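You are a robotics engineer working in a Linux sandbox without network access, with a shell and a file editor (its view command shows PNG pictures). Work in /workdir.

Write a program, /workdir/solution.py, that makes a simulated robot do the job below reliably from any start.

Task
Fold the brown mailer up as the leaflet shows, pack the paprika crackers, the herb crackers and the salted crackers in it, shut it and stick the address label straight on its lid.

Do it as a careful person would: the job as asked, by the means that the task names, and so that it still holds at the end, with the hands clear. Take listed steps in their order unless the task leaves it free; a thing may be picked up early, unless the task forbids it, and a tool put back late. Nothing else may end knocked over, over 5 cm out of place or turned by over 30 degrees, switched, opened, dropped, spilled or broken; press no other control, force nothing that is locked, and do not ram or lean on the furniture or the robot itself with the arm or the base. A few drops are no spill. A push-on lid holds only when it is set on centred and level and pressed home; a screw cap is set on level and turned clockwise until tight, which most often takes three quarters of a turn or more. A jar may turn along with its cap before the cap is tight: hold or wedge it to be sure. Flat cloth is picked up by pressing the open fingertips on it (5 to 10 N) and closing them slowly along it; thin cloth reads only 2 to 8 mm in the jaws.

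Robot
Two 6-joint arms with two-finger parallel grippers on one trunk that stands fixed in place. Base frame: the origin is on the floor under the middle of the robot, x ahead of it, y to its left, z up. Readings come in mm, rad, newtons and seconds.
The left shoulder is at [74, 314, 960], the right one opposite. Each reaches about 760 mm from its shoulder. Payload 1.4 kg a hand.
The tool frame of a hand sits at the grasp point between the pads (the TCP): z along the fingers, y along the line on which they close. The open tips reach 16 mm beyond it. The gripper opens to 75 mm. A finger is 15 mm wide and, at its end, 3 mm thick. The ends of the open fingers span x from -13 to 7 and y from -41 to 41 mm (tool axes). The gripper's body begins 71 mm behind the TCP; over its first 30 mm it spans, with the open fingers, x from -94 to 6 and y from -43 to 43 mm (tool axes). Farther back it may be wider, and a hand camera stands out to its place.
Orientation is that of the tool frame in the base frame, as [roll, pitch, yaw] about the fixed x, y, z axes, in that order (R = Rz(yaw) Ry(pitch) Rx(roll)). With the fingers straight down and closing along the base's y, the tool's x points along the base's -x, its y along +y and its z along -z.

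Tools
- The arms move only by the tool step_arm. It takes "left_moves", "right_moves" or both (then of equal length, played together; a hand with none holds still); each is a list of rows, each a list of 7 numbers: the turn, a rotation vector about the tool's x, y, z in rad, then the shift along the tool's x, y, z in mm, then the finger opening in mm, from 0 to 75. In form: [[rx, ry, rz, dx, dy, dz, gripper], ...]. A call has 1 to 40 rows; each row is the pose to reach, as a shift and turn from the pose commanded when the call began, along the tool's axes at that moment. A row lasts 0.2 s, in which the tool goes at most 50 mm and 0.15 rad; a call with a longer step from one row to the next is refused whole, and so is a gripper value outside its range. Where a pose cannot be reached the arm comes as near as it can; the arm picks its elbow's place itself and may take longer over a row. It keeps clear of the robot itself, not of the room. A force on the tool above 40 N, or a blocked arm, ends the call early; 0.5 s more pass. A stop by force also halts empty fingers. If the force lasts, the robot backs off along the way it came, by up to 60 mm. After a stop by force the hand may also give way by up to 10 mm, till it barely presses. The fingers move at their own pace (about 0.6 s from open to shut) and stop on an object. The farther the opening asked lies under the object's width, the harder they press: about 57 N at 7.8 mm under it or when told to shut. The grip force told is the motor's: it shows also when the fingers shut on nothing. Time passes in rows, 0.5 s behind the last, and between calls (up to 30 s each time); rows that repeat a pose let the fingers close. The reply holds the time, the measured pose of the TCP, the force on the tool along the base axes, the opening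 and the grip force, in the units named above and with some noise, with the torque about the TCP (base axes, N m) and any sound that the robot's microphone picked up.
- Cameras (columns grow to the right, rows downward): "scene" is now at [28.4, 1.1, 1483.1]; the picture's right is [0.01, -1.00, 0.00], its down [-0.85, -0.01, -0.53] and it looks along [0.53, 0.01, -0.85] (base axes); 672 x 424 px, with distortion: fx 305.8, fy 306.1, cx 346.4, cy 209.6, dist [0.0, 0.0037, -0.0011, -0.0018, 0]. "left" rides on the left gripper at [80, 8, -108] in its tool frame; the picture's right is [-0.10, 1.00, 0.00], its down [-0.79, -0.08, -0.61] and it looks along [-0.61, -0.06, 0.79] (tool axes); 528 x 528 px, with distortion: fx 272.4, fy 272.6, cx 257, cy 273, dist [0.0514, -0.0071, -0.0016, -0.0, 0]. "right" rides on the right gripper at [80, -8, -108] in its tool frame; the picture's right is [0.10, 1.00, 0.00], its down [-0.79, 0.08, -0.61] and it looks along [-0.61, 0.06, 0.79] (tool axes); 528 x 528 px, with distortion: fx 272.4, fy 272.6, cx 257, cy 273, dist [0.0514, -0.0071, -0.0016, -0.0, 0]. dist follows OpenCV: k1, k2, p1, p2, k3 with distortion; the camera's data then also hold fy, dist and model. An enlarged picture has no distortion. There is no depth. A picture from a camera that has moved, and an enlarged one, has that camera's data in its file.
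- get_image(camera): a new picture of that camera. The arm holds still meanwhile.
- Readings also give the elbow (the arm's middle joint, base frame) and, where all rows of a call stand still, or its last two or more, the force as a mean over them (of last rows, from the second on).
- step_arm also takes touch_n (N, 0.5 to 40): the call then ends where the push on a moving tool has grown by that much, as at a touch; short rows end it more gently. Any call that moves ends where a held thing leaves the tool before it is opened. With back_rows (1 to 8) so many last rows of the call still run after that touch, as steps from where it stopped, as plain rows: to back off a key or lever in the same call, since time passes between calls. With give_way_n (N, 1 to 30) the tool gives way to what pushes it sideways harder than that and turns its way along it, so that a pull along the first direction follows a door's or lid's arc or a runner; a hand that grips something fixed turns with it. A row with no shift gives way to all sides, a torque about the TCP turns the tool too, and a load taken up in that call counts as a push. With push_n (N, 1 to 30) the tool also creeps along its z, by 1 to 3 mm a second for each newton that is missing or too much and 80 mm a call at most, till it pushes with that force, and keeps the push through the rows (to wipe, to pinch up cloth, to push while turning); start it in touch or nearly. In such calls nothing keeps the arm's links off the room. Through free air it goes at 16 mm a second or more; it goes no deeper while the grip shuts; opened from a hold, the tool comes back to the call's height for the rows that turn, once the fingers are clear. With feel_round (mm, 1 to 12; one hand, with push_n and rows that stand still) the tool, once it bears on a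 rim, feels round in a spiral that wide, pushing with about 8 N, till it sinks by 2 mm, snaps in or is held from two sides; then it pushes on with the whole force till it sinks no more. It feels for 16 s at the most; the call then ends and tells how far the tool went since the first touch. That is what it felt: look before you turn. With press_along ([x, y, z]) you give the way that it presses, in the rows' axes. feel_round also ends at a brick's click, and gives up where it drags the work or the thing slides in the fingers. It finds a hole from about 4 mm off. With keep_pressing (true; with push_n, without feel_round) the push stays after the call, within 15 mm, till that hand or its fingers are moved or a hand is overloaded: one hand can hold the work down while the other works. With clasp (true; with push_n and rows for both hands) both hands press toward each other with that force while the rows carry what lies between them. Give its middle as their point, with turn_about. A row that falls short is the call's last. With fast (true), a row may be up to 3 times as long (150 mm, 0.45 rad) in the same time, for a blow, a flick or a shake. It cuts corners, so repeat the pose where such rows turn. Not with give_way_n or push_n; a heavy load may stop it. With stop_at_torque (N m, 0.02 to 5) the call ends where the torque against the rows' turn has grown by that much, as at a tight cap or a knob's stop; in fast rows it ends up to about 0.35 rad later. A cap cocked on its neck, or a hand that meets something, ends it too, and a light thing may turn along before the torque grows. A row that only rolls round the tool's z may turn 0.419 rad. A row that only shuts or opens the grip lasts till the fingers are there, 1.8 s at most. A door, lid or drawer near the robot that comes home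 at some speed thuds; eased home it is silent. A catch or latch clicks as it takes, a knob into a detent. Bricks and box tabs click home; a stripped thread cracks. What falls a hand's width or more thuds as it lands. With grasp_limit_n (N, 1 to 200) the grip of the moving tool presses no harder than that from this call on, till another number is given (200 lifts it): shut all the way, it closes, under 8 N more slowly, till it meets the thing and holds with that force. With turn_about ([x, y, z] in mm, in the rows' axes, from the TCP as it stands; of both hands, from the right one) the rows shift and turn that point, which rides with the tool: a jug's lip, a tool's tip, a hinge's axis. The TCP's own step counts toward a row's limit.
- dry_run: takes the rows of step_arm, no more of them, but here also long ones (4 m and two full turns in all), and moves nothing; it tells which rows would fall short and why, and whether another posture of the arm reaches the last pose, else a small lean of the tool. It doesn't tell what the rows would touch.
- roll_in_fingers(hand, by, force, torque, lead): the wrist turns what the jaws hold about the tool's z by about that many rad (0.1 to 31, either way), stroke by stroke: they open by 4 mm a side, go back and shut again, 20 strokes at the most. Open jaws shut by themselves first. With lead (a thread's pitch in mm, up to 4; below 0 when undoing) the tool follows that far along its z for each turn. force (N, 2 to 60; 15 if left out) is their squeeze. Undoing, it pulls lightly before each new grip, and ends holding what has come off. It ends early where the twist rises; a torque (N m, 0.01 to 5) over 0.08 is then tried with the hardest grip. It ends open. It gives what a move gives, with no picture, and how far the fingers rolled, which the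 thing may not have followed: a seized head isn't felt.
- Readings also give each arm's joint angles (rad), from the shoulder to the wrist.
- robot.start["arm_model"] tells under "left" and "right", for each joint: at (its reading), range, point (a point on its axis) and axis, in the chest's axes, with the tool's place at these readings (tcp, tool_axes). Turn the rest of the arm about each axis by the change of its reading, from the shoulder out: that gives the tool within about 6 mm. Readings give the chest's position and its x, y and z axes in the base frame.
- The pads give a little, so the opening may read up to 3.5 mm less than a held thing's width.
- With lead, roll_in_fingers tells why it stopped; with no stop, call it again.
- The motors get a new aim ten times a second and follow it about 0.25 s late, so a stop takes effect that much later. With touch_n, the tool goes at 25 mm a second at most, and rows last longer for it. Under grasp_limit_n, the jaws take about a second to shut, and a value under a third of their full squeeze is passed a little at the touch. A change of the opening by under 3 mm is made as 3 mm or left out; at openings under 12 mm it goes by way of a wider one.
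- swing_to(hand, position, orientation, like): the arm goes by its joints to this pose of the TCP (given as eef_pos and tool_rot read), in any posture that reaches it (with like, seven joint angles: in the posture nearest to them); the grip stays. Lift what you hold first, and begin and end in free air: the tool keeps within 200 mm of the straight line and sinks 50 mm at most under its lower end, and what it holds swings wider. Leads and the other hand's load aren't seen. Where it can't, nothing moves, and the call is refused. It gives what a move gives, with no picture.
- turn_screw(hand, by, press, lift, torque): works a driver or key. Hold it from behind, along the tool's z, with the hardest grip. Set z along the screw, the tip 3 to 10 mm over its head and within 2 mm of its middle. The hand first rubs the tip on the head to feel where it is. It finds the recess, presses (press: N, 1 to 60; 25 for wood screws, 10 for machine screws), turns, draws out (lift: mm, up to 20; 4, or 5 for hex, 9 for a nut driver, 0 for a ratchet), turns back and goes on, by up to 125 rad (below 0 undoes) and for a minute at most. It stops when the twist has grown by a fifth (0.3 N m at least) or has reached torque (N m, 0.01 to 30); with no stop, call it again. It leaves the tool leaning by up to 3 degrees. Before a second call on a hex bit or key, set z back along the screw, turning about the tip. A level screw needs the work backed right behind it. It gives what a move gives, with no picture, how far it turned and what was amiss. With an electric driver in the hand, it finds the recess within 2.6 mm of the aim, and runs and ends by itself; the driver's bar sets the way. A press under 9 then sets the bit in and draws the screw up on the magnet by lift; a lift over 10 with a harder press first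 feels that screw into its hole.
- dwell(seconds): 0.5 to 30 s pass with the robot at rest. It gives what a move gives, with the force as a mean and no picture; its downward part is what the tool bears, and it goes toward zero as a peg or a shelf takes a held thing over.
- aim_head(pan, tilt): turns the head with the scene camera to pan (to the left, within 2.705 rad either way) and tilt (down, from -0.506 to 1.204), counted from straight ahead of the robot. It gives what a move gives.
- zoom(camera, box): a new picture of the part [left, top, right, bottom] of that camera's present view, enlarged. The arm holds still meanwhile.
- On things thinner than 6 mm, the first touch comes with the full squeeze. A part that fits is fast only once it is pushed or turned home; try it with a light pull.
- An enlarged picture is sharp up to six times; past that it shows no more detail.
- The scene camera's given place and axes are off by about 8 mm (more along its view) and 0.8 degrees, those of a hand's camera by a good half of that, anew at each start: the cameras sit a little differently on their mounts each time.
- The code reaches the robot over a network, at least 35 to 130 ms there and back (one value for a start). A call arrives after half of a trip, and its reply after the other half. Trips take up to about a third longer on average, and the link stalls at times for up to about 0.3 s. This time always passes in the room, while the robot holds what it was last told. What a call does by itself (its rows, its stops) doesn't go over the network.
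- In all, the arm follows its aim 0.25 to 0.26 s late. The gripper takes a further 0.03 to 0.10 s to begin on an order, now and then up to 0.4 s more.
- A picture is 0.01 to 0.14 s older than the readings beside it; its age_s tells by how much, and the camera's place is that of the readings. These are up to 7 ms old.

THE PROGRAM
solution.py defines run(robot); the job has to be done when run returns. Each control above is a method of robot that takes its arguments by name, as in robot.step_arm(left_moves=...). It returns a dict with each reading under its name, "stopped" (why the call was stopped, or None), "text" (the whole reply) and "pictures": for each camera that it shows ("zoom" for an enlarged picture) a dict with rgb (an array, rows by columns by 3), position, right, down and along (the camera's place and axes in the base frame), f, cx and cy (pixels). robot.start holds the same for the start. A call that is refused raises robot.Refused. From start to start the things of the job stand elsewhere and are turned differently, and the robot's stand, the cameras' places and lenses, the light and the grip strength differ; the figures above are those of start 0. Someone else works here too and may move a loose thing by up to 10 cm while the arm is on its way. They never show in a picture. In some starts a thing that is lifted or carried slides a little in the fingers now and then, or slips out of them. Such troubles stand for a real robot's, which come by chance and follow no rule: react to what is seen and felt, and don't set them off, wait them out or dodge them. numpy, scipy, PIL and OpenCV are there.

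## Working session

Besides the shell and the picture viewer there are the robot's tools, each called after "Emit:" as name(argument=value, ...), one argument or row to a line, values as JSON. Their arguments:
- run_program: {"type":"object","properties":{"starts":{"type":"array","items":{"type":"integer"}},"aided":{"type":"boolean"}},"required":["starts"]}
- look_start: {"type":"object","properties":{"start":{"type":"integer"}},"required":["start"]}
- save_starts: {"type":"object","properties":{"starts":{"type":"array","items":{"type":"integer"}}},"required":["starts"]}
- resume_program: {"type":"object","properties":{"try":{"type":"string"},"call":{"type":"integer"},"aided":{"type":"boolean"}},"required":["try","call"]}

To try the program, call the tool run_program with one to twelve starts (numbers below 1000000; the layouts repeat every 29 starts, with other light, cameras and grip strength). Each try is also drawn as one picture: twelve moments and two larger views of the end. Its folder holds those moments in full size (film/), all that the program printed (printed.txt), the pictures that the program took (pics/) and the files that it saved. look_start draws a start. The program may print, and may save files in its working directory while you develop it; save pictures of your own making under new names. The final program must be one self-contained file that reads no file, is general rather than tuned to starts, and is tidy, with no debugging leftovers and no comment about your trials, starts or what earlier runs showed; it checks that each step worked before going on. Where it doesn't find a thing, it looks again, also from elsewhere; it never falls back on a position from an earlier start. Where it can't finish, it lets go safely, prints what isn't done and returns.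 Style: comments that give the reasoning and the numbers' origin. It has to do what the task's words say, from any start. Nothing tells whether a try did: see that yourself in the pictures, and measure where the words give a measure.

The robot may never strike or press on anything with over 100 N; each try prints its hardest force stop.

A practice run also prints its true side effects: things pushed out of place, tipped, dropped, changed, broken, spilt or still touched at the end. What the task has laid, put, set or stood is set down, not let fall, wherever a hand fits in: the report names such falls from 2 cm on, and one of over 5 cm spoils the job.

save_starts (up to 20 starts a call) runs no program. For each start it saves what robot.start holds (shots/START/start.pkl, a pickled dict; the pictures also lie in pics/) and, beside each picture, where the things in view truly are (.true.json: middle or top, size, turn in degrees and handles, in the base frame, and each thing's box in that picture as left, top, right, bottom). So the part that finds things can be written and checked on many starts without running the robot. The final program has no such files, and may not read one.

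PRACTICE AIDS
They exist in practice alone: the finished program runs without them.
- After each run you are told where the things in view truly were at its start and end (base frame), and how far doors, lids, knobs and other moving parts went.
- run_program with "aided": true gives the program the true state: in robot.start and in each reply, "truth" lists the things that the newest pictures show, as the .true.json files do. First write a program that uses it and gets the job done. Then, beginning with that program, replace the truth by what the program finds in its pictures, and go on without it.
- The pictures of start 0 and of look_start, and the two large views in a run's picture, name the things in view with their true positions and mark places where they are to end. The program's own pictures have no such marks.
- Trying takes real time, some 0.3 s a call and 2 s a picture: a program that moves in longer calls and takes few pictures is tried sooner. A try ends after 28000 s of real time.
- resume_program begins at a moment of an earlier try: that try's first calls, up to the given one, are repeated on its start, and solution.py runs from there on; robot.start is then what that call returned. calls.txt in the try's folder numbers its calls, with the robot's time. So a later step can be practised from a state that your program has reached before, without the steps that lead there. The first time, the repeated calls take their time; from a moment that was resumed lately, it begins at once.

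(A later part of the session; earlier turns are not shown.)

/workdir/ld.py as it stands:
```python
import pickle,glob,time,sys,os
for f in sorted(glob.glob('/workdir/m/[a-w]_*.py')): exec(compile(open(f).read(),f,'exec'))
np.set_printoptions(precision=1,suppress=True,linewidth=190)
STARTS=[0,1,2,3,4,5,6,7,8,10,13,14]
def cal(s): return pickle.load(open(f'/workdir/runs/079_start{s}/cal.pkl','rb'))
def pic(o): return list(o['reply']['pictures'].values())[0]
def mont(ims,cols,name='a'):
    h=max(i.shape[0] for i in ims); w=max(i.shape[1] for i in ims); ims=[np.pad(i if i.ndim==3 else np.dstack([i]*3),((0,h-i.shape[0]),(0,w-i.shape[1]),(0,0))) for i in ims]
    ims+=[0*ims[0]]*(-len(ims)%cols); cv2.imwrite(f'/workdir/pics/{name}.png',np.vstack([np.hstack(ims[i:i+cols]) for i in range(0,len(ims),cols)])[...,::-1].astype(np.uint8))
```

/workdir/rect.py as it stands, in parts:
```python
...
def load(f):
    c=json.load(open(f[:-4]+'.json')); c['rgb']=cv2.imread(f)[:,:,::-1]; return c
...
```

```bash
cd /workdir; sed -n '/roll the first/,$p' runs/081_start2/log.txt | cut -c1-190 | head -30; echo; sed -n '/raise the left side/,$p' runs/081_start0/log.txt | grep -v "take\|let_go" | cut -c1-170; echo; sed -n '/raise the right side/,$p' runs/081_start1/log.txt | grep -v "take\|let_go"| cut -c1-170
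```

```text
===== roll the first side wall over call 126 t 270 wall 956 [483.  203.6  16.3]
carry left [483.  203.6  16.3] -> [450.  133.6  20. ]
127 274s carry/carry x6 L(-62,44,31) e(4,-1,2) F(2,0,0) w2.5 lo=29 off(4,0,0) tilt 0  
128 276s roll_side/let_go x6 L(-65,69,74) e(-1,1,0) F(0,-2,0) w30.2 rfe=72 F=67  
129 279s roll_side/move x11 L(46,259,337) e(1,0,2) F(1,0,0) w30.2   
130 LOOK _run_code/roll_side place err [3.4 0.8 0.3] rfe 78>72 F 84>67
131 284s take/move x20 L(120,151,132) e(0,0,-1) F(-2,-1,1) w70.6 off(0,0,0) tilt 0  
132 287s pull_lid_upright/take x10 L(111,72,91) e(-3,-1,-1) F(0,0,1) w2.2 B=66 lw=1 L=9 off(19,-42,0) tilt 1  
133 290s roll_first_side/pull_lid_upright x14 L(55,72,106) e(-5,3,-12) F(2,2,4) w2.2 B=82 lw=-4 L=5 off(-4,-43,6) tilt 0  
134 LOOK roll_first_side/pull_lid_upright place err [ 11.2 -41.9   6. ] lw 7>-4 L 0>5
135 293s stand_flap_up/move x11 R(-22,-226,75) e(-3,2,-5) F(-4,2,1) w0.0 ro=35 off(0,0,0) tilt 0  
136 295s roll_first_side/stand_flap_up x3 R(-5,-191,43) e(-1,2,0) F(1,-1,0) w0.0   
137 297s roll_first_side/stand_flap_up x10 R(-33,-121,87) e(2,-4,0) F(1,-2,0) w55.8 rfe=86 ro=83 rt=4 rbe=88 lw=0 off(-9,5,-5) tilt 0  
138 301s roll_side/roll_first_side x16 R(-69,-63,60) e(-1,0,-1) F(2,-1,3) w73.1 rfe=100 F=63 ro=90 rt=60 ri=13 rbe=94  
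139 304s roll_side/roll_first_side x10 R(-35,-65,48) e(0,-8,-2) F(-4,-2,2) w45.4 rfe=89 F=85 rt=76 ri=28 rbe=89 lw=-7 off(9,-3,3) tilt 0  
140 307s roll_side/roll_first_side x12 R(-5,-81,50) e(-9,-2,-8) F(-4,0,2) w59.4 F=81 ro=86 ri=35  
141 310s roll_first_side/fold_inner_down x9 R(-5,-90,19) e(-2,-2,0) F(-1,0,3) w24.5 ro=88 rt=73 ri=88  
142 313s roll_first_side/seat x10 R(-5,-94,17) e(-1,-3,4) F(-1,0,-1) w9.0 rt=68 ri=111  
143 315s roll_first_side/seat x9 R(-5,-94,10) e(-5,-1,4) F(-2,-1,19) w9.0   
144 318s roll_first_side/seat x12 R(-5,-94,85) e(-1,0,-1) F(0,0,-1) w36.4 rfe=72 ro=51 rt=42 ri=63 rbe=82 off(6,-1,1) tilt 0  
145 321s roll_first_side/seat x9 R(-10,-93,68) e(1,2,3) F(3,1,6) w0.0 rfe=76 ri=68  
146 324s roll_first_side/seat x11 R(-10,-93,59) e(-2,24,-1) F(0,4,15) w0.0 rfe=119 F=68 ro=72 rt=34 ri=75 rbe=86  
147 326s roll_first_side/seat x8 R(-10,-93,99) e(-2,2,-2) F(-1,1,-1) w0.0 rfe=72 ro=50 rt=38 ri=63 rbe=82  
148 LOOK _run_code/roll_side place err [6. 1. 1.] rfe 90>72 F 87>68 ro 90>50 rt 90>38 ri 90>63 rbe 90>82
===== roll the first side wall over call 148 t 326 wall 1178 [470.7  93.5  27.3]
149 328s release/let_go x8 L(73,170,139) e(0,1,0) F(0,0,0) w40.0 F=65 rbe=75 lw=3 off(-3,0,2) tilt 0  
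150 333s release/move x18 L(79,296,337) e(-1,1,2) F(1,0,-1) w40.0 B=68 L=2  
151 LOOK hold_front/take_front place err [-3. -1.  2.] rbe 82>75 B 83>68 lw -5>3
152 338s take/move x22 R(-79,-70,74) e(1,1,1) F(-1,0,1) w44.3 off(0,0,0) tilt 0  
153 341s take_front/take x7 R(-73,-45,31) e(5,2,2) F(0,-1,1) w2.5 rfe=77 F=80 ro=47 off(-6,2,0) tilt 0  

===== raise the left side call 91 t 193 wall 685 [473.9  -5.7  -7.9]
carry left [473.9  -5.7  -7.9] -> [470.  -15.7 -10. ]
92 195s carry/carry x4 L(-61,44,31) e(2,-2,1) F(-1,0,1) w2.4 B=54 off(0,-3,-1) tilt 0  
carry right [470.  -18.7 -10.9] -> [ 410.  -108.7  -15. ]
99 211s carry/carry x9 R(-59,-45,31) e(7,5,4) F(1,1,-1) w2.4 off(6,8,1) tilt 1  
100 LOOK raise_flap/lift_flap place err [8.1 5.9 1.1] 
101 214s lift_flap/move x10 L(0,250,80) e(2,-1,-1) F(0,0,0) w0.0 off(-1,-1,0) tilt 1  
102 214s raise_flap/lift_flap x2 R(-66,-59,42) e(5,2,3) F(1,1,0) w2.4 ro=10 off(-2,-6,0) tilt 11  
103 217s raise_flap/lift_flap x9 L(0,198,9) e(-2,-1,-2) F(1,1,-1) w0.0   
104 218s raise_flap/lift_flap x4 L(0,185,56) e(-4,3,-6) F(1,2,0) w0.0 R(-66,-52,31) e(3,1,2) F(0,-2,8) w2.4 ro=0 lo=21 lt=9 li=8 off(0,-6,-1) tilt 0  
105 221s raise_flap/lift_flap x9 L(0,89,103) e(2,4,-4) F(-1,1,0) w0.0 lfe=88 lo=85 lbe=86  
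106 223s raise_flap/lift_flap x8 L(0,220,85) e(-1,2,-1) F(0,-1,-1) w0.0 lfe=77 lo=38 lt=1 B=56 li=1  
107 226s raise_flap/move x10 L(-134,472,339) e(-3,-1,-2) F(0,0,1) w0.0   
108 LOOK _run_code/raise_flap place err [-1. -7. -1.] lbe 77>86
===== raise the right side call 108 t 226 wall 807 [ 417.1 -109.8  -14.9]
115 LOOK raise_flap/lift_flap place err [ 2. -3.  0.] lo 38>33 lbe 86>77
116 242s lift_flap/move x9 R(0,-250,80) e(0,0,-1) F(0,0,1) w0.0 off(0,0,0) tilt 1  
117 243s raise_flap/lift_flap x2 L(-62,55,43) e(2,0,0) F(2,0,0) w2.4 off(1,4,0) tilt 11  
118 245s raise_flap/lift_flap x9 R(0,-198,9) e(0,1,1) F(0,-1,-1) w0.0   
119 247s raise_flap/lift_flap x4 R(0,-185,56) e(-2,0,-2) F(1,-2,-1) w0.0 L(-62,47,31) e(0,0,-1) F(-1,1,6) w2.4 ro=26 rt=8 ri=7 lo=27 off(1,4,1) tilt 0  
120 249s raise_flap/lift_flap x9 R(0,-89,103) e(-1,-2,-3) F(1,-2,1) w0.0 rfe=89 ro=88 rbe=88  
121 251s raise_flap/lift_flap x8 R(0,-220,85) e(-1,0,1) F(0,1,0) w0.0 ro=40 rt=1 ri=1  
122 254s raise_flap/move x9 R(49,-271,337) e(0,1,1) F(1,-1,0) w0.0 rfe=79  
123 LOOK _run_code/raise_flap place err [2. 3. 1.] rfe 72>79 lo 33>27 rbe 66>88
===== roll the first side wall over call 123 t 254 wall 914 [ 421.1 -109.8  -13.9]
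carry left [ 421.1 -109.8  -13.9] -> [390.    0.2   0. ]
124 258s carry/carry x9 L(-62,45,31) e(3,-1,2) F(0,0,0) w2.4 off(-1,-3,-1) tilt 1  
126 264s roll_side/move x14 L(11,388,339) e(0,0,2) F(-1,-1,0) w30.4 rbe=66  
127 LOOK _run_code/roll_side place err [-0.1 -1.1  0.1] F 84>66 rfe 79>73 rbe 88>66
130 275s roll_first_side/pull_lid_upright x14 L(55,72,106) e(-3,2,-10) F(1,0,6) w2.0 B=82 lw=-2 L=6 off(-7,-37,4) tilt 0  
131 LOOK roll_first_side/pull_lid_upright place err [ -6.9 -37.    4. ] lw 11>-2 L 0>6
132 277s stand_flap_up/move x9 R(-22,-226,75) e(-1,-1,-1) F(0,-1,0) w0.0 ro=23 off(0,0,-1) tilt 0  
133 279s roll_first_side/stand_flap_up x3 R(-5,-191,44) e(-2,1,0) F(1,0,1) w0.0   
134 281s roll_first_side/stand_flap_up x10 R(-33,-121,87) e(-1,-1,2) F(1,0,1) w56.1   
135 285s roll_side/roll_first_side x16 R(-69,-63,60) e(-11,-4,-9) F(0,0,2) w73.0   
136 288s roll_side/roll_first_side x10 R(-35,-65,48) e(-1,-9,-6) F(-1,-1,0) w45.3 F=83 lw=-6 off(7,-4,4) tilt 0  
137 291s roll_side/roll_first_side x12 R(-5,-81,50) e(-12,-7,-11) F(-1,0,1) w59.4 F=66  
138 294s roll_first_side/fold_inner_down x9 R(-5,-90,19) e(-9,-3,-8) F(1,0,1) w25.3 rfe=86  
139 296s roll_first_side/seat x10 R(-5,-94,17) e(-7,-3,-4) F(0,0,-1) w6.4 ro=20 off(6,-1,2) tilt 0  
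140 298s roll_first_side/seat x9 R(-5,-94,10) e(-16,-6,-8) F(-2,0,20) w6.4 ro=0  
141 302s roll_first_side/seat x12 R(-5,-94,85) e(-1,1,2) F(1,0,-1) w36.3 rfe=73 ro=13  
142 304s roll_first_side/seat x9 R(-10,-93,68) e(0,1,-2) F(0,1,0) w0.0   
143 307s roll_first_side/seat x11 R(-10,-93,59) e(-39,-19,-33) F(0,0,2) w0.0 F=55 rfe=32  
144 309s roll_first_side/seat x8 R(-10,-93,99) e(0,0,1) F(0,0,-1) w0.0 rfe=55  
145 LOOK _run_code/roll_side place err [ 6. -1.  2.] F 87>55 rfe 90>55 ro 90>13 rt 90>0 ri 90>0 rbe 90>66
===== fold the right ears in call 145 t 309 wall 1112 [389.  -38.9   6.1]
147 316s release/move x18 L(58,423,339) e(0,1,3) F(0,0,0) w40.0 B=68 L=1  
carry left [383.  -40.9  10.1] -> [410.   49.1   0. ]
152 326s carry/carry x9 L(-59,45,31) e(5,-8,6) F(1,-2,2) w2.4 off(5,-8,0) tilt 1  
153 328s fold_ears/bear x6 L(-59,45,31) e(2,-6,3) F(1,-3,9) w2.6 off(4,-6,-1) tilt 0  
154 LOOK _run_code/fold_ears place err [ 3.8 -5.9 -0.9] 
155 LOOK _run_code/fold_ears place err [0. 0. 0.] 
156 331s push_ear/move x5 R(-84,-173,56) e(1,0,3) F(1,0,0) w0.0 B=64 off(0,0,0) tilt 0  
157 338s fold_ears/push_ear x34 R(-38,-62,22) e(3,-2,-1) F(0,-2,0) w0.0 rfe=144  
158 342s fold_ears/push_ear x13 R(-22,-146,54) e(-1,-1,-1) F(1,1,-1) w0.0 rfe=76  
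159 344s fold_ears/move x9 R(-11,-431,337) e(-3,-3,2) F(1,0,-2) w0.0   
160 LOOK _run_code/fold_ears place err [0. 0. 0.] 
===== raise the right side call 160 t 344 wall 1269 [413.8  43.2  -0.9]

===== raise the right side call 106 t 227 wall 782 [ 474.2 -101.5   -9.7]
carry left [ 474.2 -101.5   -9.7] -> [420.   18.5 -20. ]
113 245s carry/carry x11 L(-59,45,31) e(4,-1,2) F(1,-1,0) w2.4 off(3,-3,0) tilt 0  
114 LOOK raise_flap/lift_flap place err [ 1.6 -4.3  0.3] lo 40>33 lbe 88>68
115 248s lift_flap/move x9 R(0,-250,80) e(-3,-3,-3) F(-1,0,1) w0.0 off(0,0,0) tilt 0  
116 249s raise_flap/lift_flap x2 L(-62,56,42) e(2,0,1) F(0,-1,0) w2.4 off(-2,3,0) tilt 10  
117 251s raise_flap/lift_flap x9 R(0,-198,9) e(1,1,-1) F(0,0,0) w0.0   
118 253s raise_flap/lift_flap x4 R(0,-185,56) e(0,-3,-3) F(0,-3,-1) w0.0 L(-62,49,31) e(1,-1,-1) F(-1,2,5) w2.4 ro=25 rt=8 ri=7 lo=30 off(-2,2,0) tilt 0  
119 255s raise_flap/lift_flap x9 R(0,-89,103) e(0,-4,-4) F(-2,-2,1) w0.0 rfe=89 ro=88 rbe=88  
120 257s raise_flap/lift_flap x8 R(0,-220,85) e(-1,0,2) F(0,1,-1) w0.0 ro=40 rt=1 ri=1  
121 260s raise_flap/move x9 R(112,-389,338) e(-2,-3,2) F(-1,-1,-3) w0.0 rfe=78  
122 LOOK _run_code/raise_flap place err [-1.  3.  0.] rfe 73>78 rbe 78>88
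===== roll the first side wall over call 122 t 260 wall 904 [420.6  17.2 -19.7]
carry left [420.6  17.2 -19.7] -> [420.   -2.8   0. ]
123 265s carry/carry x9 L(-60,46,31) e(3,-2,2) F(1,-1,-1) w2.4 rfe=76 ro=37 off(3,0,0) tilt 1  
125 270s roll_side/move x14 L(-6,392,339) e(-3,0,1) F(0,0,-1) w30.4   
126 LOOK _run_code/roll_side place err [ 2.7  0.  -0.7] F 84>67 rfe 78>73
129 281s roll_first_side/pull_lid_upright x13 L(55,72,106) e(-3,3,-9) F(2,0,4) w2.0 B=83 lo=23 lw=-2 L=5 off(-7,-37,4) tilt 0  
130 LOOK roll_first_side/pull_lid_upright place err [ -7.8 -37.    4. ] lo 30>23 lw 12>-2 L 0>5
131 284s stand_flap_up/move x9 R(-21,-227,73) e(-3,1,-2) F(0,0,2) w0.0 off(0,0,0) tilt 0  
132 285s roll_first_side/stand_flap_up x3 R(-5,-192,42) e(-3,1,-1) F(0,0,1) w0.0 rbe=78  
133 288s roll_first_side/stand_flap_up x10 R(-33,-121,87) e(0,-2,1) F(0,-1,0) w55.8 rfe=88 ro=87 rt=4 rbe=89 rw=6 off(-3,2,-3) tilt 0  
134 292s roll_side/roll_first_side x16 R(-69,-63,60) e(-1,0,-2) F(0,0,3) w72.8 F=63 rfe=100 ro=90 rt=60 ri=14 rbe=94  
135 294s roll_side/roll_first_side x10 R(-35,-65,48) e(-1,-15,-2) F(-4,-3,5) w45.8 rt=41 ri=67 rbe=106 lw=-10 off(19,-6,9) tilt 0  
136 297s roll_side/roll_first_side x12 R(-5,-81,50) e(-18,-11,-13) F(-3,0,1) w59.9 rfe=73 ro=50 rt=32 ri=35 rbe=81 lw=-13 off(24,-8,12) tilt 0  
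137 300s roll_first_side/fold_inner_down x9 R(-5,-90,19) e(-3,-20,3) F(-3,-4,7) w26.2 rfe=98 rt=38 ri=42 lw=-17 off(32,-10,15) tilt 0  
138 302s roll_first_side/seat x10 R(-5,-94,17) e(11,-24,9) F(-1,-6,4) w8.6 F=60 rfe=73 rt=35 off(38,-6,17) tilt 0  
139 305s roll_first_side/seat x9 R(-5,-94,10) e(6,-25,10) F(-5,-7,25) w8.6   
140 308s roll_first_side/seat x12 R(-5,-94,85) e(3,-3,2) F(1,0,-1) w36.0 rt=28 ri=31 lw=-12 off(28,-4,11) tilt 0  
141 310s roll_first_side/seat x9 R(-10,-93,68) e(-1,0,0) F(1,0,1) w0.0 lo=17  
142 314s roll_first_side/seat x12 R(-10,-93,59) e(-34,-16,-35) F(0,1,2) w0.0 F=29 rfe=60 ro=35 off(26,-6,11) tilt 0  
143 316s roll_first_side/seat x8 R(-10,-93,99) e(-1,-1,-1) F(-1,-1,-1) w0.0 F=51  
144 LOOK _run_code/roll_side place err [26.  -4.9 11. ] F 87>51 rfe 90>60 ro 90>36 rt 90>28 ri 90>30 rbe 90>83 lo 23>17 lw -2>-12
===== raise the left side call 144 t 316 wall 1119 [440.9 -44.6  14.3]
146 323s release/move x18 L(82,427,339) e(1,1,2) F(0,0,0) w40.0 B=68 L=1  
carry right [416.9 -43.8   8.3] -> [ 440.  -103.8   10. ]
151 336s carry/carry x6 R(-59,-45,31) e(8,8,8) F(-2,0,2) w2.6 off(11,15,1) tilt 1  
152 LOOK raise_flap/lift_flap place err [ 8.2 16.2  1.3] rfe 60>77
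153 339s lift_flap/move x10 L(0,250,80) e(-1,2,-1) F(0,0,0) w0.0 lo=28 off(0,0,0) tilt 1  
154 340s raise_flap/lift_flap x2 R(-71,-65,41) e(9,4,7) F(-2,1,3) w2.6 off(-1,-5,0) tilt 11  
155 342s raise_flap/lift_flap x9 L(0,198,9) e(0,0,0) F(0,0,0) w0.0   
156 344s raise_flap/lift_flap x4 L(0,185,56) e(0,-1,0) F(0,0,-1) w0.0 R(-71,-58,31) e(8,5,7) F(-1,1,9) w2.6 F=82 rfe=76 lo=35 off(-1,-3,0) tilt 0  
157 346s raise_flap/lift_flap x9 L(0,89,103) e(1,4,-4) F(0,2,1) w0.0 lt=4 lfe=89 lo=89 lbe=89  
158 349s raise_flap/lift_flap x8 L(0,220,85) e(-1,0,0) F(0,0,0) w0.0 lt=1 lo=42  
159 351s raise_flap/move x10 L(60,475,339) e(-1,0,1) F(-1,0,-1) w0.0 lfe=77  
160 LOOK _run_code/raise_flap place err [ 0. -3.  0.] lbe 68>89
===== roll the first side wall over call 160 t 351 wall 1266 [448.2 -90.6  11.3]
```

```bash
cd /workdir; for s in 0 1 2; do grep -h "=====\|LOOK" runs/081_start$s/log.txt | cut -c1-130 | sed 's/_run_code.//; s/place err//' | grep "=====" ; done; grep -n "" runs/063*/log.txt | sed -n '1,200p' | grep -i -A22 "twist" | cut -c1-170 | head -50
```

```text
===== survey the table call 0 t 0 wall 0 [0. 0. 0.]
===== raise the back wall call 4 t 2 wall 7 [441.9  -3.8  13.1]
===== raise the back wall call 37 t 60 wall 168 [418.9 -14.8  30.1]
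===== raise the front wall call 49 t 88 wall 251 [418.9 -12.8  30.1]
===== fold the left ears in call 61 t 118 wall 371 [420.  -12.8 -10. ]
===== fold the right ears in call 73 t 150 wall 519 [424.  -18.8   1.1]
===== raise the left side call 91 t 193 wall 685 [473.9  -5.7  -7.9]
===== raise the right side call 108 t 226 wall 807 [ 417.1 -109.8  -14.9]
===== roll the first side wall over call 123 t 254 wall 914 [ 421.1 -109.8  -13.9]
===== fold the right ears in call 145 t 309 wall 1112 [389.  -38.9   6.1]
===== raise the right side call 160 t 344 wall 1269 [413.8  43.2  -0.9]
===== survey the table call 0 t 0 wall 0 [0. 0. 0.]
===== raise the back wall call 4 t 2 wall 8 [405.  -49.8  -2.7]
===== raise the back wall call 37 t 61 wall 179 [395.8 -15.9  13.3]
===== raise the front wall call 49 t 89 wall 256 [401.8 -11.9  12.3]
===== fold the left ears in call 60 t 116 wall 357 [370.  -11.9   0. ]
===== fold the right ears in call 72 t 149 wall 491 [427.  -47.7  -1.7]
===== raise the left side call 90 t 196 wall 670 [459.8 -22.5  -9.7]
===== raise the right side call 106 t 227 wall 782 [ 474.2 -101.5   -9.7]
===== roll the first side wall over call 122 t 260 wall 904 [420.6  17.2 -19.7]
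===== raise the left side call 144 t 316 wall 1119 [440.9 -44.6  14.3]
===== roll the first side wall over call 160 t 351 wall 1266 [448.2 -90.6  11.3]
===== survey the table call 0 t 0 wall 0 [0. 0. 0.]
===== raise the back wall call 4 t 3 wall 8 [466.6 114.5   8.3]
===== raise the back wall call 37 t 63 wall 182 [369.6 111.   -2.7]
===== raise the front wall call 49 t 91 wall 264 [378.6 109.   -0.7]
===== fold the right ears in call 61 t 120 wall 369 [410.  99.  10.]
===== fold the right ears in call 73 t 152 wall 506 [408.6 109.2   3.3]
===== fold the left ears in call 82 t 171 wall 578 [410.6 100.2  -2.7]
===== raise the left side call 100 t 219 wall 762 [491.   46.6  35.3]
===== raise the right side call 110 t 236 wall 834 [494.8  70.7  34.3]
===== roll the first side wall over call 126 t 270 wall 956 [483.  203.6  16.3]
===== roll the first side wall over call 148 t 326 wall 1178 [470.7  93.5  27.3]
===== raise the front wall call 176 t 398 wall 1478 [442.4 143.4  24.3]
```

```bash
cd /workdir; grep -n "^def " src/st.py | tr '\n' ' ' | cut -c1-1200; echo; sed -n '/^def .*roll/,/^def pack/p' src/st.py | cut -c1-260 | head -70; ls runs | grep "^06[0-6]"
```

```text
1:def both(f): return {h:f(s) for h,s in SIDE.items()} 2:def push_out(b,to): 10:def press(P,F): return [at(P)]+[at(P,F=[0,0,-f]) for f in np.arange(2,F+1,2.5)] 11:def holdpose(h,th=85,g=0,y=45,lean=30,hh=30,F=(0,0,0),M=(0,0,0),**k): 13:def front_wall(b,yR=-38,t=17): 32:def carry(b,h,to): 34:def take_wall(b,h,**k): 36:def bear(b,h,F=10): b.go(**{h:[at(F=[0,0,-f]) for f in np.arange(2.5,F+1,2.5)]},tag='bear') 37:def let_go(b,h,back=50,g=30): 39:def crank_plan(b,e,psi,ths,var=-1,h=26,a=18): 50:def back_wall(b,psi=30,roll=14,top=132): 68:def flap_in(b,h,name,r,a,top=155): 78:def arc(s,c,r,a,off=3,x=0): 80:def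 ears(b,h,extra=()): 85:def under(s,y,z): return at([0,s*y,z],rot(X,-s*48)@rot(Y,-15)@DOWN,0) 86:def lift_flap(b,h,roll=11,piv=110,back=True): 94:def barpose(s,th,f=0,up=0): 96:def bars(b,h,F=10): 99:def lidpose(h,th,g=0,F=(0,0,0),back=0): 101:def take_lid(b,h): 105:def die(s,p,tilt,g=56,F=(0,0,0),lean=30): 107:def roll_over(b,h): 119:def first_side(b): 124:def two(s,A,B,z,F=(0,0,0)): 127:def twist_over(b,h): 139:def show(b,h): 141:def sidepose(s,z=28,g=0,F=(0,0,0),lean=25,tilt=0): return at([-8,s*95,z],rot(X,-s*tilt)@rot(Y,-lean)@DOWN,g,F) 142:def anchor(b,h): 144:def roll2(b,h): 

def back_wall(b,psi=30,roll=14,top=132):
    o=wallax(-1,0)[0]; piv=np.array([0,-222,0.]); up=lambda w,k: moved(w,rot(X,roll*k),piv)
    ep=lambda k,th,g,be=5,**kw: up(moved(at(*earpose(1,th,be,psi,-1,h=30,a=20,**kw),g),rot(Y,5*k),o),k)
    poses=[('right',up(holdpose('right',75),1)),('left',ep(1,0,56,back=60)),('right',holdpose('right')),('left',ep(0,45,0,15)),('left',moved(ep(0,90,0,0),np.eye(3),t=15*Z)),('left',moved(ep(0,top,0,-8),np.eye(3),t=10*Z))]
    carry(b,'right',best_place(b,poses,dict(fw=80),range(0,41,5),pairs=[(0,1),(2,3)]))
    H=at(*b.aim('right')); observe(b)
    H=at(*b.aim('right')); b.go(right=[up(moved(H,rot(Y,-7),o),1)],tag='roll')
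    move(b,'left',ep(1,0,56,back=60)); b.go(left=[ep(1,0,56)],v=12,tag='fork'); b.look('fork',cam='left')
    b.go(left=[ep(1,0,0)]*5,tag='shut')
    b.go(left=[ep(k,45-45*k,0,10-5*k) for k in (.75,.5,.25,0)],right=[up(H,k) for k in (.75,.5,.25,0)],tag='down'); b.ang['bw']=45
    let_go(b,'right'); move(b,'right')
    ths=np.r_[np.arange(45,top-5,10.),top]; S=crank_plan(b,1,psi,ths,h=30,a=20)
    def w(th,g=0,m=0.2,**k):
        be,lift=[np.interp(th,ths,S[:,i]) for i in (0,1)]; P,R=earpose(1,th,be,psi,-1,h=30,a=20,**k)
        return at(P+Z*lift,R,g,[0,0,-1.5*(lift<4)],[0,-m,0])
    b.go(left=[w(t) for t in ths[1:]],tag='crank'); b.look('top')
    b.go(left=[w(t,m=0) for t in np.linspace(top,75,6)[1:]],tag='back'); let_go(b,'left',70,26); b.ang['bw']=70
    move(b,'left'); observe(b)
def flap_in(b,h,name,r,a,top=155):
    s=SIDE[h]; flat=('base',)+tuple(n+k for n in 'lr' if b.ang.get(n+'ow',0)<10 for k in ('ow','wt','iw')); ang=dict(b.ang)
    def tip(be,off=5):
        R,t=fold({**ang,name:be})[name]; p=R@[r,s*a,-off]+t; p[2]=max(p[2],15); return p
    def pts(be):
        A={**ang,name:be}; R,t=fold(A)[name]; return np.vstack([cloud(A,skip=(name,)+flat),(CLOUD[name]+[0,0,10])@R.T+t])
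    BE=[0,25,50,75,100,120,140,top,130,100]
    st=[(tip(0,26)+[0,s*40,40],0,pts(0)),(tip(0,24),0,pts(0))]+[(tip(be),0,pts(be)) for be in BE]+[(tip(85,18),0,pts(80)),(tip(85,18)+[0,s*30,30],0,pts(80))]
    W=[at(x[0],R,0) for x,R in zip(st,route(b,h,st))]
    move(b,h,W[0]); b.go(**{h:W[1:2]},v=12); b.go(**{h:W[2:10]},v=12,tag='top'); b.go(**{h:W[10:]},v=20,tag='away'); b.ang[name]=80
def arc(s,c,r,a,off=3,x=0):
    a=np.radians(a); return np.array([x,s*(c[0]+r*np.cos(a)+off*np.sin(a)),c[1]+r*np.sin(a)-off*np.cos(a)])
def ears(b,h,extra=()):
    s=SIDE[h]; o=other(h); take_wall(b,o)
    poses=[(o,holdpose(o))]+[(h,at([x,s*y,z],ori(s*az,t,s*sp),0)) for x,y,z,az,t,sp in ((80,173,60,80,40,10),(75,133,20,80,45,10),(35,70,25,135,55,25),(-70,133,20,120,55,-80),(-30,65,20,85,55,-90))]
    carry(b,o,best_place(b,poses+list(extra),b.ang,range(-30,31,10),pairs=[(0,3),(0,5)])); bear(b,o)
    for e in (1,-1): observe(b); flap_in(b,h,h[0]+'fb'[e>0]+'e',e*74.5,133)
def under(s,y,z): return at([0,s*y,z],rot(X,-s*48)@rot(Y,-15)@DOWN,0)
def lift_flap(b,h,roll=11,piv=110,back=True):
    s=SIDE[h]; o=other(h); H=at(*b.aim(o)); A=lambda a,off=5: at(arc(s,(98.2,1.4),102,a,off))
    move(b,h,under(s,255,95)); b.go(**{o:[moved(H,rot(X,s*roll),np.array([0,-s*piv,0]))]},tag='roll')
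    b.go(**{h:[under(s,242,45),under(s,232,9),under(s,198,9)]},v=15,tag='under')
    b.go(**{h:[A(a) for a in (15,25,35)],o:[H,at(F=[0,0,-3]),at(F=[0,0,-6])]},v=20,tag='35')
    b.go(**{h:[A(a) for a in (45,60,75,90,98)]},v=15,tag='90')
    if b.ang[h[0]+'ow']<80 and not getattr(b,'fake',0): raise RuntimeError('flap')
    b.go(**{h:[A(a) for a in (85,70,55,45)]+[under(s,225,80)]},v=25,tag='back'); b.ang[h[0]+'ow']=40
def barpose(s,th,f=0,up=0):
    o,r,n=wallax(1,th); p=o+45*r+45*n; return at([0,s*74,p[2]+up],rot(X,-s*48)@rot(Z,-s*90)@DOWN,np.clip(2*p[0]-5,0,75),[0,0,-f])
def bars(b,h,F=10):
    s=SIDE[h]; move(b,h,barpose(s,55,0,45)); b.go(**{h:[barpose(s,55,0,8)]})
    b.go(**{h:[barpose(s,th,f) for th,f in ((55,0),(60,1),(65,2),(70,2.5),(75,3),(80,3.5),(85,4),(90,5),(92,F),(92,F))]},v=3,tag='bars'); b.look('bars')
def lidpose(h,th,g=0,F=(0,0,0),back=0):
    s=SIDE[h]; P,R=wallpose(1,th,s*72,s*62,h=105,var=s); R=rot(Y,-max(0,78-th))@R; return at(P-back*R[:,2],R,g,F)
def take_lid(b,h):
    th=b.ang['bw']; move(b,h,lidpose(h,th,70,back=90)); b.go(**{h:[lidpose(h,th,70)]},v=20); b.go(**{h:[lidpose(h,th,0)]*5},tag='lid')
    w=lidpose(h,th); o=wallax(1,max(th,78)); o=w[0]-105*o[1]; o[1]=0
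    b.go(**{h:[moved(at(*w[:3],[0,0,-f]),rot(Y,-k*(91-max(th,78))),o,wallax(1,0)[0]-o) for k,f in ((.3,2),(.6,4),(1,6),(1,8))]},v=5,tag='upright'); b.ang['bw']=90
def die(s,p,tilt,g=56,F=(0,0,0),lean=30):
    R=rot(X,-s*tilt)@rot(Y,-lean)@DOWN; return at(p+R[:,1]*s*g/2-5*X,R,g,F)
def roll_over(b,h):
    s=SIDE[h]; P=lambda y,z: np.array([0,s*y,z]); A=lambda a,tilt,g,off=3: die(s,arc(s,(98.2,1.4),102,a,off),tilt,g,lean=15+15*min(a,90)/90)
    a0=b.ang[h[0]+'ow']; move(b,h,die(s,P(245,70),48,0,lean=15)); b.go(**{h:[die(s,P(230,30),48,0,lean=15),A(a0-10,48,0)]},v=20)
    b.go(**{h:[A(a,t,g) for a,t,g in ((35,45,0),(50,40,0),(62,35,14),(70,35,28),(78,35,42),(86,35,56),(92,35,56))]},v=15,tag='90')
    B=lambda a,tilt: die(s,arc(s,(96,60),45,90+a),tilt,F=-2.5*P(np.cos(np.radians(a)),np.sin(np.radians(a))))
    b.go(**{h:[B(a,35-a*.25) for a in (15,30,45,60)]},v=10,tag='60')
    b.go(**{h:[B(a,35-a*.25) for a in (75,90,100)]},v=8,tag='flat'); b.look('flat',cam=h)
    K=lambda y,z,tilt,out=102: die(s,P(y,z),tilt,(out-y)/np.cos(np.radians(tilt)),(0,0,-2))
    b.go(**{h:[K(54,46,8,106),K(59,36,5,104),K(65,26,2)]},v=5,tag='down'); b.look('down',cam=h)
    b.go(**{h:[K(y,z,0) for y,z in ((69,22),(73,19),(77,16),(81,14),(85,13))]},v=5,tag='close'); b.look('close',cam=h)
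    b.go(**{h:[at(P(95,13)-5*X,g=11)]*5},tag='11'); b.look('11',cam=h)
    b.go(**{h:[at(P(95,13)-5*X,g=0)]*8},tag='squeeze'); b.look('squeeze',cam=h)
def first_side(b):
060_start5
061_start5
062_start5
063_start5
064_start5
065_start5
066_start5
```

```bash
cd /workdir; sed -n '119,163p' src/st.py | cut -c1-280; grep -n "def wallpose" -A6 src/*.py | cut -c1-240; cut -c1-200 runs/061_start5/log.txt | grep -A30 -m1 " lid" | head -60
```

```text
def first_side(b):
    ears(b,'right'); let_go(b,'left'); move(b,'left'); move(b,'right'); observe(b)
    ears(b,'left',[('left',under(1,240,50)),('left',under(1,200,14)),('right',lidpose('right',62)),('left',die(1,np.array([0,65,30]),0,37))])
    lift_flap(b,'left'); b.go(right=[holdpose('right',90)]); let_go(b,'right'); observe(b)
    take_lid(b,'right'); observe(b); roll_over(b,'left')
def two(s,A,B,z,F=(0,0,0)):
    m=np.array([1,s,1.]); A,B=np.array(A)*m,np.array(B)*m; y=unit(B-A); z=np.array(z)*m; R=frame(z-y*(y@z),s*y); g=min(75,np.linalg.norm(B-A))
    return at(A+y*g/2,R,g,np.array(F)*m)
def twist_over(b,h):
    s=SIDE[h]; P=lambda y,z: np.array([0,s*y,z]); A=lambda a,tilt,g,off=3: die(s,arc(s,(98.2,1.4),102,a,off),tilt,g,lean=15+15*min(a,90)/90)
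    a0=b.ang[h[0]+'ow']; move(b,h,die(s,P(245,70),48,0,lean=15)); b.go(**{h:[die(s,P(230,30),48,0,lean=15),A(a0-10,48,0)]},v=20)
    b.go(**{h:[moved(A(a,t,g),np.eye(3),t=-X*min(28,a-30)) for a,t,g in ((35,45,0),(50,40,0),(62,35,14),(70,35,28),(78,35,42),(86,35,56),(92,35,56))]},v=15,tag='90')
    def T(a,x,B,z,fx=0): return two(s,arc(1,(96,60),45,90+a,x=x),B,z,[fx,-2.5*np.cos(np.radians(a)),-2.5*np.sin(np.radians(a))])
    b.go(**{h:[T(15,-35,(-70,142,72),(.5,-.5,-.7)),T(30,-35,(-95,110,72),(.5,-.4,-.7)),T(50,-35,(-103,84,68),(.4,-.3,-.8)),T(75,-35,(-103,72,46),(.4,-.25,-.8))]},v=10,tag='60')
    b.go(**{h:[T(75,-18,(-52,78,46),(.5,-.25,-.8),2.5)]},v=5,tag='push')
    b.go(**{h:[T(88,-18,(-52,78,43),(.5,-.2,-.8),2.5),T(100,-18,(-52,78,40),(.5,-.1,-.9),2.5)]},v=8,tag='flat')
    b.go(**{h:[T(100,-22,(-72,84,42),(.5,-.1,-.9)),T(100,-22,(-68,108,42),(.5,-.1,-.9)),T(100,-18,(-36,121,42),(.5,-.15,-.85)),T(100,-5,(-5,110,45),(.5,-.15,-.85))]},v=12,tag='round')
    K=lambda y,z,tilt,out=102: die(s,P(y,z),tilt,(out-y)/np.cos(np.radians(tilt)),(0,0,-2))
    b.go(**{h:[K(54,46,8,106),K(59,36,5,104),K(65,26,2)]},v=5,tag='down')
    b.go(**{h:[K(y,z,0) for y,z in ((69,22),(73,20),(77,19))]},v=5,tag='close')
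def show(b,h):
    f=b.last[h+'_finger_force']; b.look('obs',cam=h); log('   ',*[b.ang[k] for k in ('fw','bw',h[0]+'ow',h[0]+'wt',h[0]+'iw')],'N',f)
def sidepose(s,z=28,g=0,F=(0,0,0),lean=25,tilt=0): return at([-8,s*95,z],rot(X,-s*tilt)@rot(Y,-lean)@DOWN,g,F)
def anchor(b,h):
    s=SIDE[h]; move(b,h,sidepose(s,85,40)); b.go(**{h:[sidepose(s,g=40)]+[sidepose(s)]*5},v=15,tag='anchor')
def roll2(b,h):
    s=SIDE[h]; P=lambda y,z: np.array([0,s*y,z]); A=lambda a,tilt,g,off=3: die(s,arc(s,(98.2,1.4),102,a,off),tilt,g,lean=15+15*min(a,90)/90)
    a0=b.ang[h[0]+'ow']; move(b,h,die(s,P(245,70),48,0,lean=15)); b.go(**{h:[die(s,P(230,30),48,0,lean=15),A(a0-10,48,0)]},v=20)
    b.go(**{h:[A(a,t,g) for a,t,g in ((45,42,0),(62,35,14),(70,35,28),(78,35,42),(86,35,56),(92,35,56))]},v=15,tag='90')
    B=lambda a,tilt: die(s,arc(s,(96,60),45,90+a),tilt,F=-2.5*P(np.cos(np.radians(a)),np.sin(np.radians(a))))
    b.go(**{h:[B(a,35-a*.25) for a in (15,30,45,60,75,90,100)]},v=10,tag='flat')
    K=lambda y,z,tilt,out=102: die(s,P(y,z),tilt,(out-y)/np.cos(np.radians(tilt)),(0,0,-2))
    b.go(**{h:[K(54,46,8,106),K(59,36,5,104),K(65,26,2)]},v=5,tag='down')
    b.go(**{h:[K(y,z,0) for y,z in ((69,22),(73,20),(77,19))]},v=5,tag='close'); show(b,h)
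def seat(b,h):
    s=SIDE[h]; P=lambda y,z: np.array([-5,s*y,z])
    b.go(**{h:[at(P(94,15),g=0)]*8},tag='shut'); show(b,h)
    b.go(**{h:[at(P(94,17),g=7)]*4},tag='7'); show(b,h)
    for z,F in ((13,12),(10,16),(8,20)):
        b.go(**{h:[at(P(94,z),F=[0,0,-F])]*3},v=3,tag='drag%d'%F); show(b,h)
    b.go(**{h:[at(P(94,14))]*3},v=3,tag='rest'); b.go(**{h:[at(g=14)]*3+[at(g=36)]*3+[at(P(94,85))]},tag='open'); show(b,h)
    if b.ang[h[0]+'ow']<85 and not getattr(b,'fake',0): raise RuntimeError('sprang open')
    R=rot(Y,-15)@rot(Z,s*45)@DOWN; P=lambda z:[0,s*92,z]
    b.go(**{h:[at(P(80),R,0),at(P(68),R,0)]}); b.go(**{h:press(P(59),20)+[at(F=[0,0,-20])]*3},v=3,tag='press'); b.go(**{h:[at(P(62))]*2+[at(P(100))]},v=15,tag='off'); show(b,h)
def find(b,name):
src/b.py:131:def wallpose(e,th,y,lean,h=28,back=0,side=0,var=1):
src/b.py-132-    o,r,n=wallax(e,th); p=np.radians(lean); z=-(np.cos(p)*r+np.sin(p)*Y)
src/b.py-133-    return o+y*Y+h*r-back*z+side*n, frame(z,var*n)
```

```bash
cd /workdir; for r in 061 062 063; do echo == $r; grep -v "^MOVE\|move" runs/${r}_start5/log.txt | cut -c1-170 | head -24; done; python3 - <<'EOF'
exec(open('ld.py').read())
def loads(path):
    with open(path,'rb') as f:
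        while True:
            try: yield pickle.load(f)
            except EOFError: return
ims=[]
for s in (5,0,1,2):
    for d in loads(f'runs/081_start{s}/data.pkl'):
        if 'pull_lid' in d['where']: ims.append(d['view']['rgb']); break
mont(ims,2)
EOF
```

```text
== 061
fw=84 lfe=72 low=26 rbe=75 rfe=72
118 carried L e4,-3,3 F1,-1,0 g2.5 | box=3,0,3,-10,1
119 rebase [348. -21.] -10.0
121 roll L e2,-1,2 F2,0,-1 g2.6 | box=-2,8,9,-9,5 fw=80 low=29
122 under R e-2,-42,43 F0,0,1 g0.0 | right hand out of reach, approached as far as the arm can: row 3 (row 3: the arm would meet the robot's body; short by 8.0 mm and 0.0
123 35 L e3,0,10 F-2,0,1 g2.5 R e-2,-56,0 F0,0,1 g0.0 | box=1,5,6,-8,2 fw=83 right hand out of reach, approached as far as the arm can: row 1 (row 1: the arm would meet t
124 90 R e-5,-1,-5 F-1,-1,1 g0.0 |
== 062
fw=84 lbe=79 lfe=72 low=26 rbe=75 rfe=72
118 carried L e2,-3,4 F0,-1,0 g2.5 | box=1,-2,3,0,1
119 rebase [379. -17.] 0.0
121 roll L e1,-2,3 F2,-1,-1 g2.5 | box=-1,6,10,1,5 fw=80 low=36
122 under R e0,-7,-4 F-1,-4,0 g0.0 | box=0,10,9,1,5 lfe=75 low=43
123 35 L e6,-9,4 F0,0,4 g2.6 R e0,-1,-1 F0,-1,-1 g0.0 | box=8,-4,3,2,1 fw=83 low=37
124 90 R e-2,0,-3 F-1,0,1 g0.0 |
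== 063
fw=84 lbe=79 lfe=72 low=26 rbe=75 rfe=72
118 carried L e2,-3,4 F1,-1,0 g2.5 | box=1,-2,3,0,1
119 rebase [379. -17.] 0.0
121 roll L e2,-2,4 F1,-1,0 g2.6 | box=0,7,10,1,5 fw=80 low=37
122 under R e-2,-1,-2 F1,-1,-1 g0.0 | THING feeder 1@4/10
123 35 L e3,-3,2 F-1,3,9 g2.5 R e3,-5,-3 F2,-1,-1 g0.0 | box=4,1,2,2,0 fw=84 lfe=76 low=32 riw=10 row=22 rwt=11
124 90 R e0,-2,-3 F1,-1,1 g0.0 | rbe=89 rfe=89 riw=6 row=89 rwt=8
125 back R e-2,-1,-1 F-2,1,0 g0.0 | rfe=79 riw=1 row=41 rwt=2
127 carried L e9,3,6 F-2,4,3 g2.5 | box=17,8,3,-2,1 lfe=73 rbe=75
130 rebase [368. -56.] -2.0
133 lid R e-1,1,4 F0,-1,2 g2.1 | box=24,48,5,-6,2 bw=68 l=8 rlw=-4
134 upright R e0,-1,-7 F1,0,5 g2.0 | box=0,42,3,-5,1 bw=86 l=4 rbe=79
135 rebase [369. -14.] -5.0
137  L e3,-2,2 F2,1,-1 g0.0 | THING tray 3@2/5
138 90 L e4,2,2 F0,0,0 g55.8 | box=-4,-2,3,-3,1 lbe=89 lfe=89 liw=4 low=88 lwt=4 rlw=0
139 60 L e0,0,0 F0,1,3 g72.9 | fw=74 lfe=99 liw=16 low=90 lwt=61
140 push L e2,8,-4 F-1,1,1 g51.0 | box=11,5,3,-11,1 fw=83 lfe=90 liw=13 lwt=71 rlw=-8 row=29
141 flat L e6,9,-1 F-2,2,2 g46.0 | box=14,5,3,-13,1 liw=16 lwt=86
142 round L e-9,4,-5 F-2,0,2 g60.1 | box=8,4,3,-10,1 lwt=91
143 down L e-1,5,1 F-1,0,3 g34.8 | liw=52 lwt=94 rbe=76 row=25 THING tray 3@5/6
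144 close L e-1,4,2 F-1,1,4 g25.4 | liw=66 THING tray 8@2/3
145 shut L e0,6,4 F-3,4,7 g9.1 | liw=110 lwt=70 THING tray 8@0/8
    84.9 86.4 90.4 69.9 110.2 N 51.7
147 7 L e-1,5,4 F-2,2,1 g9.4 |
```

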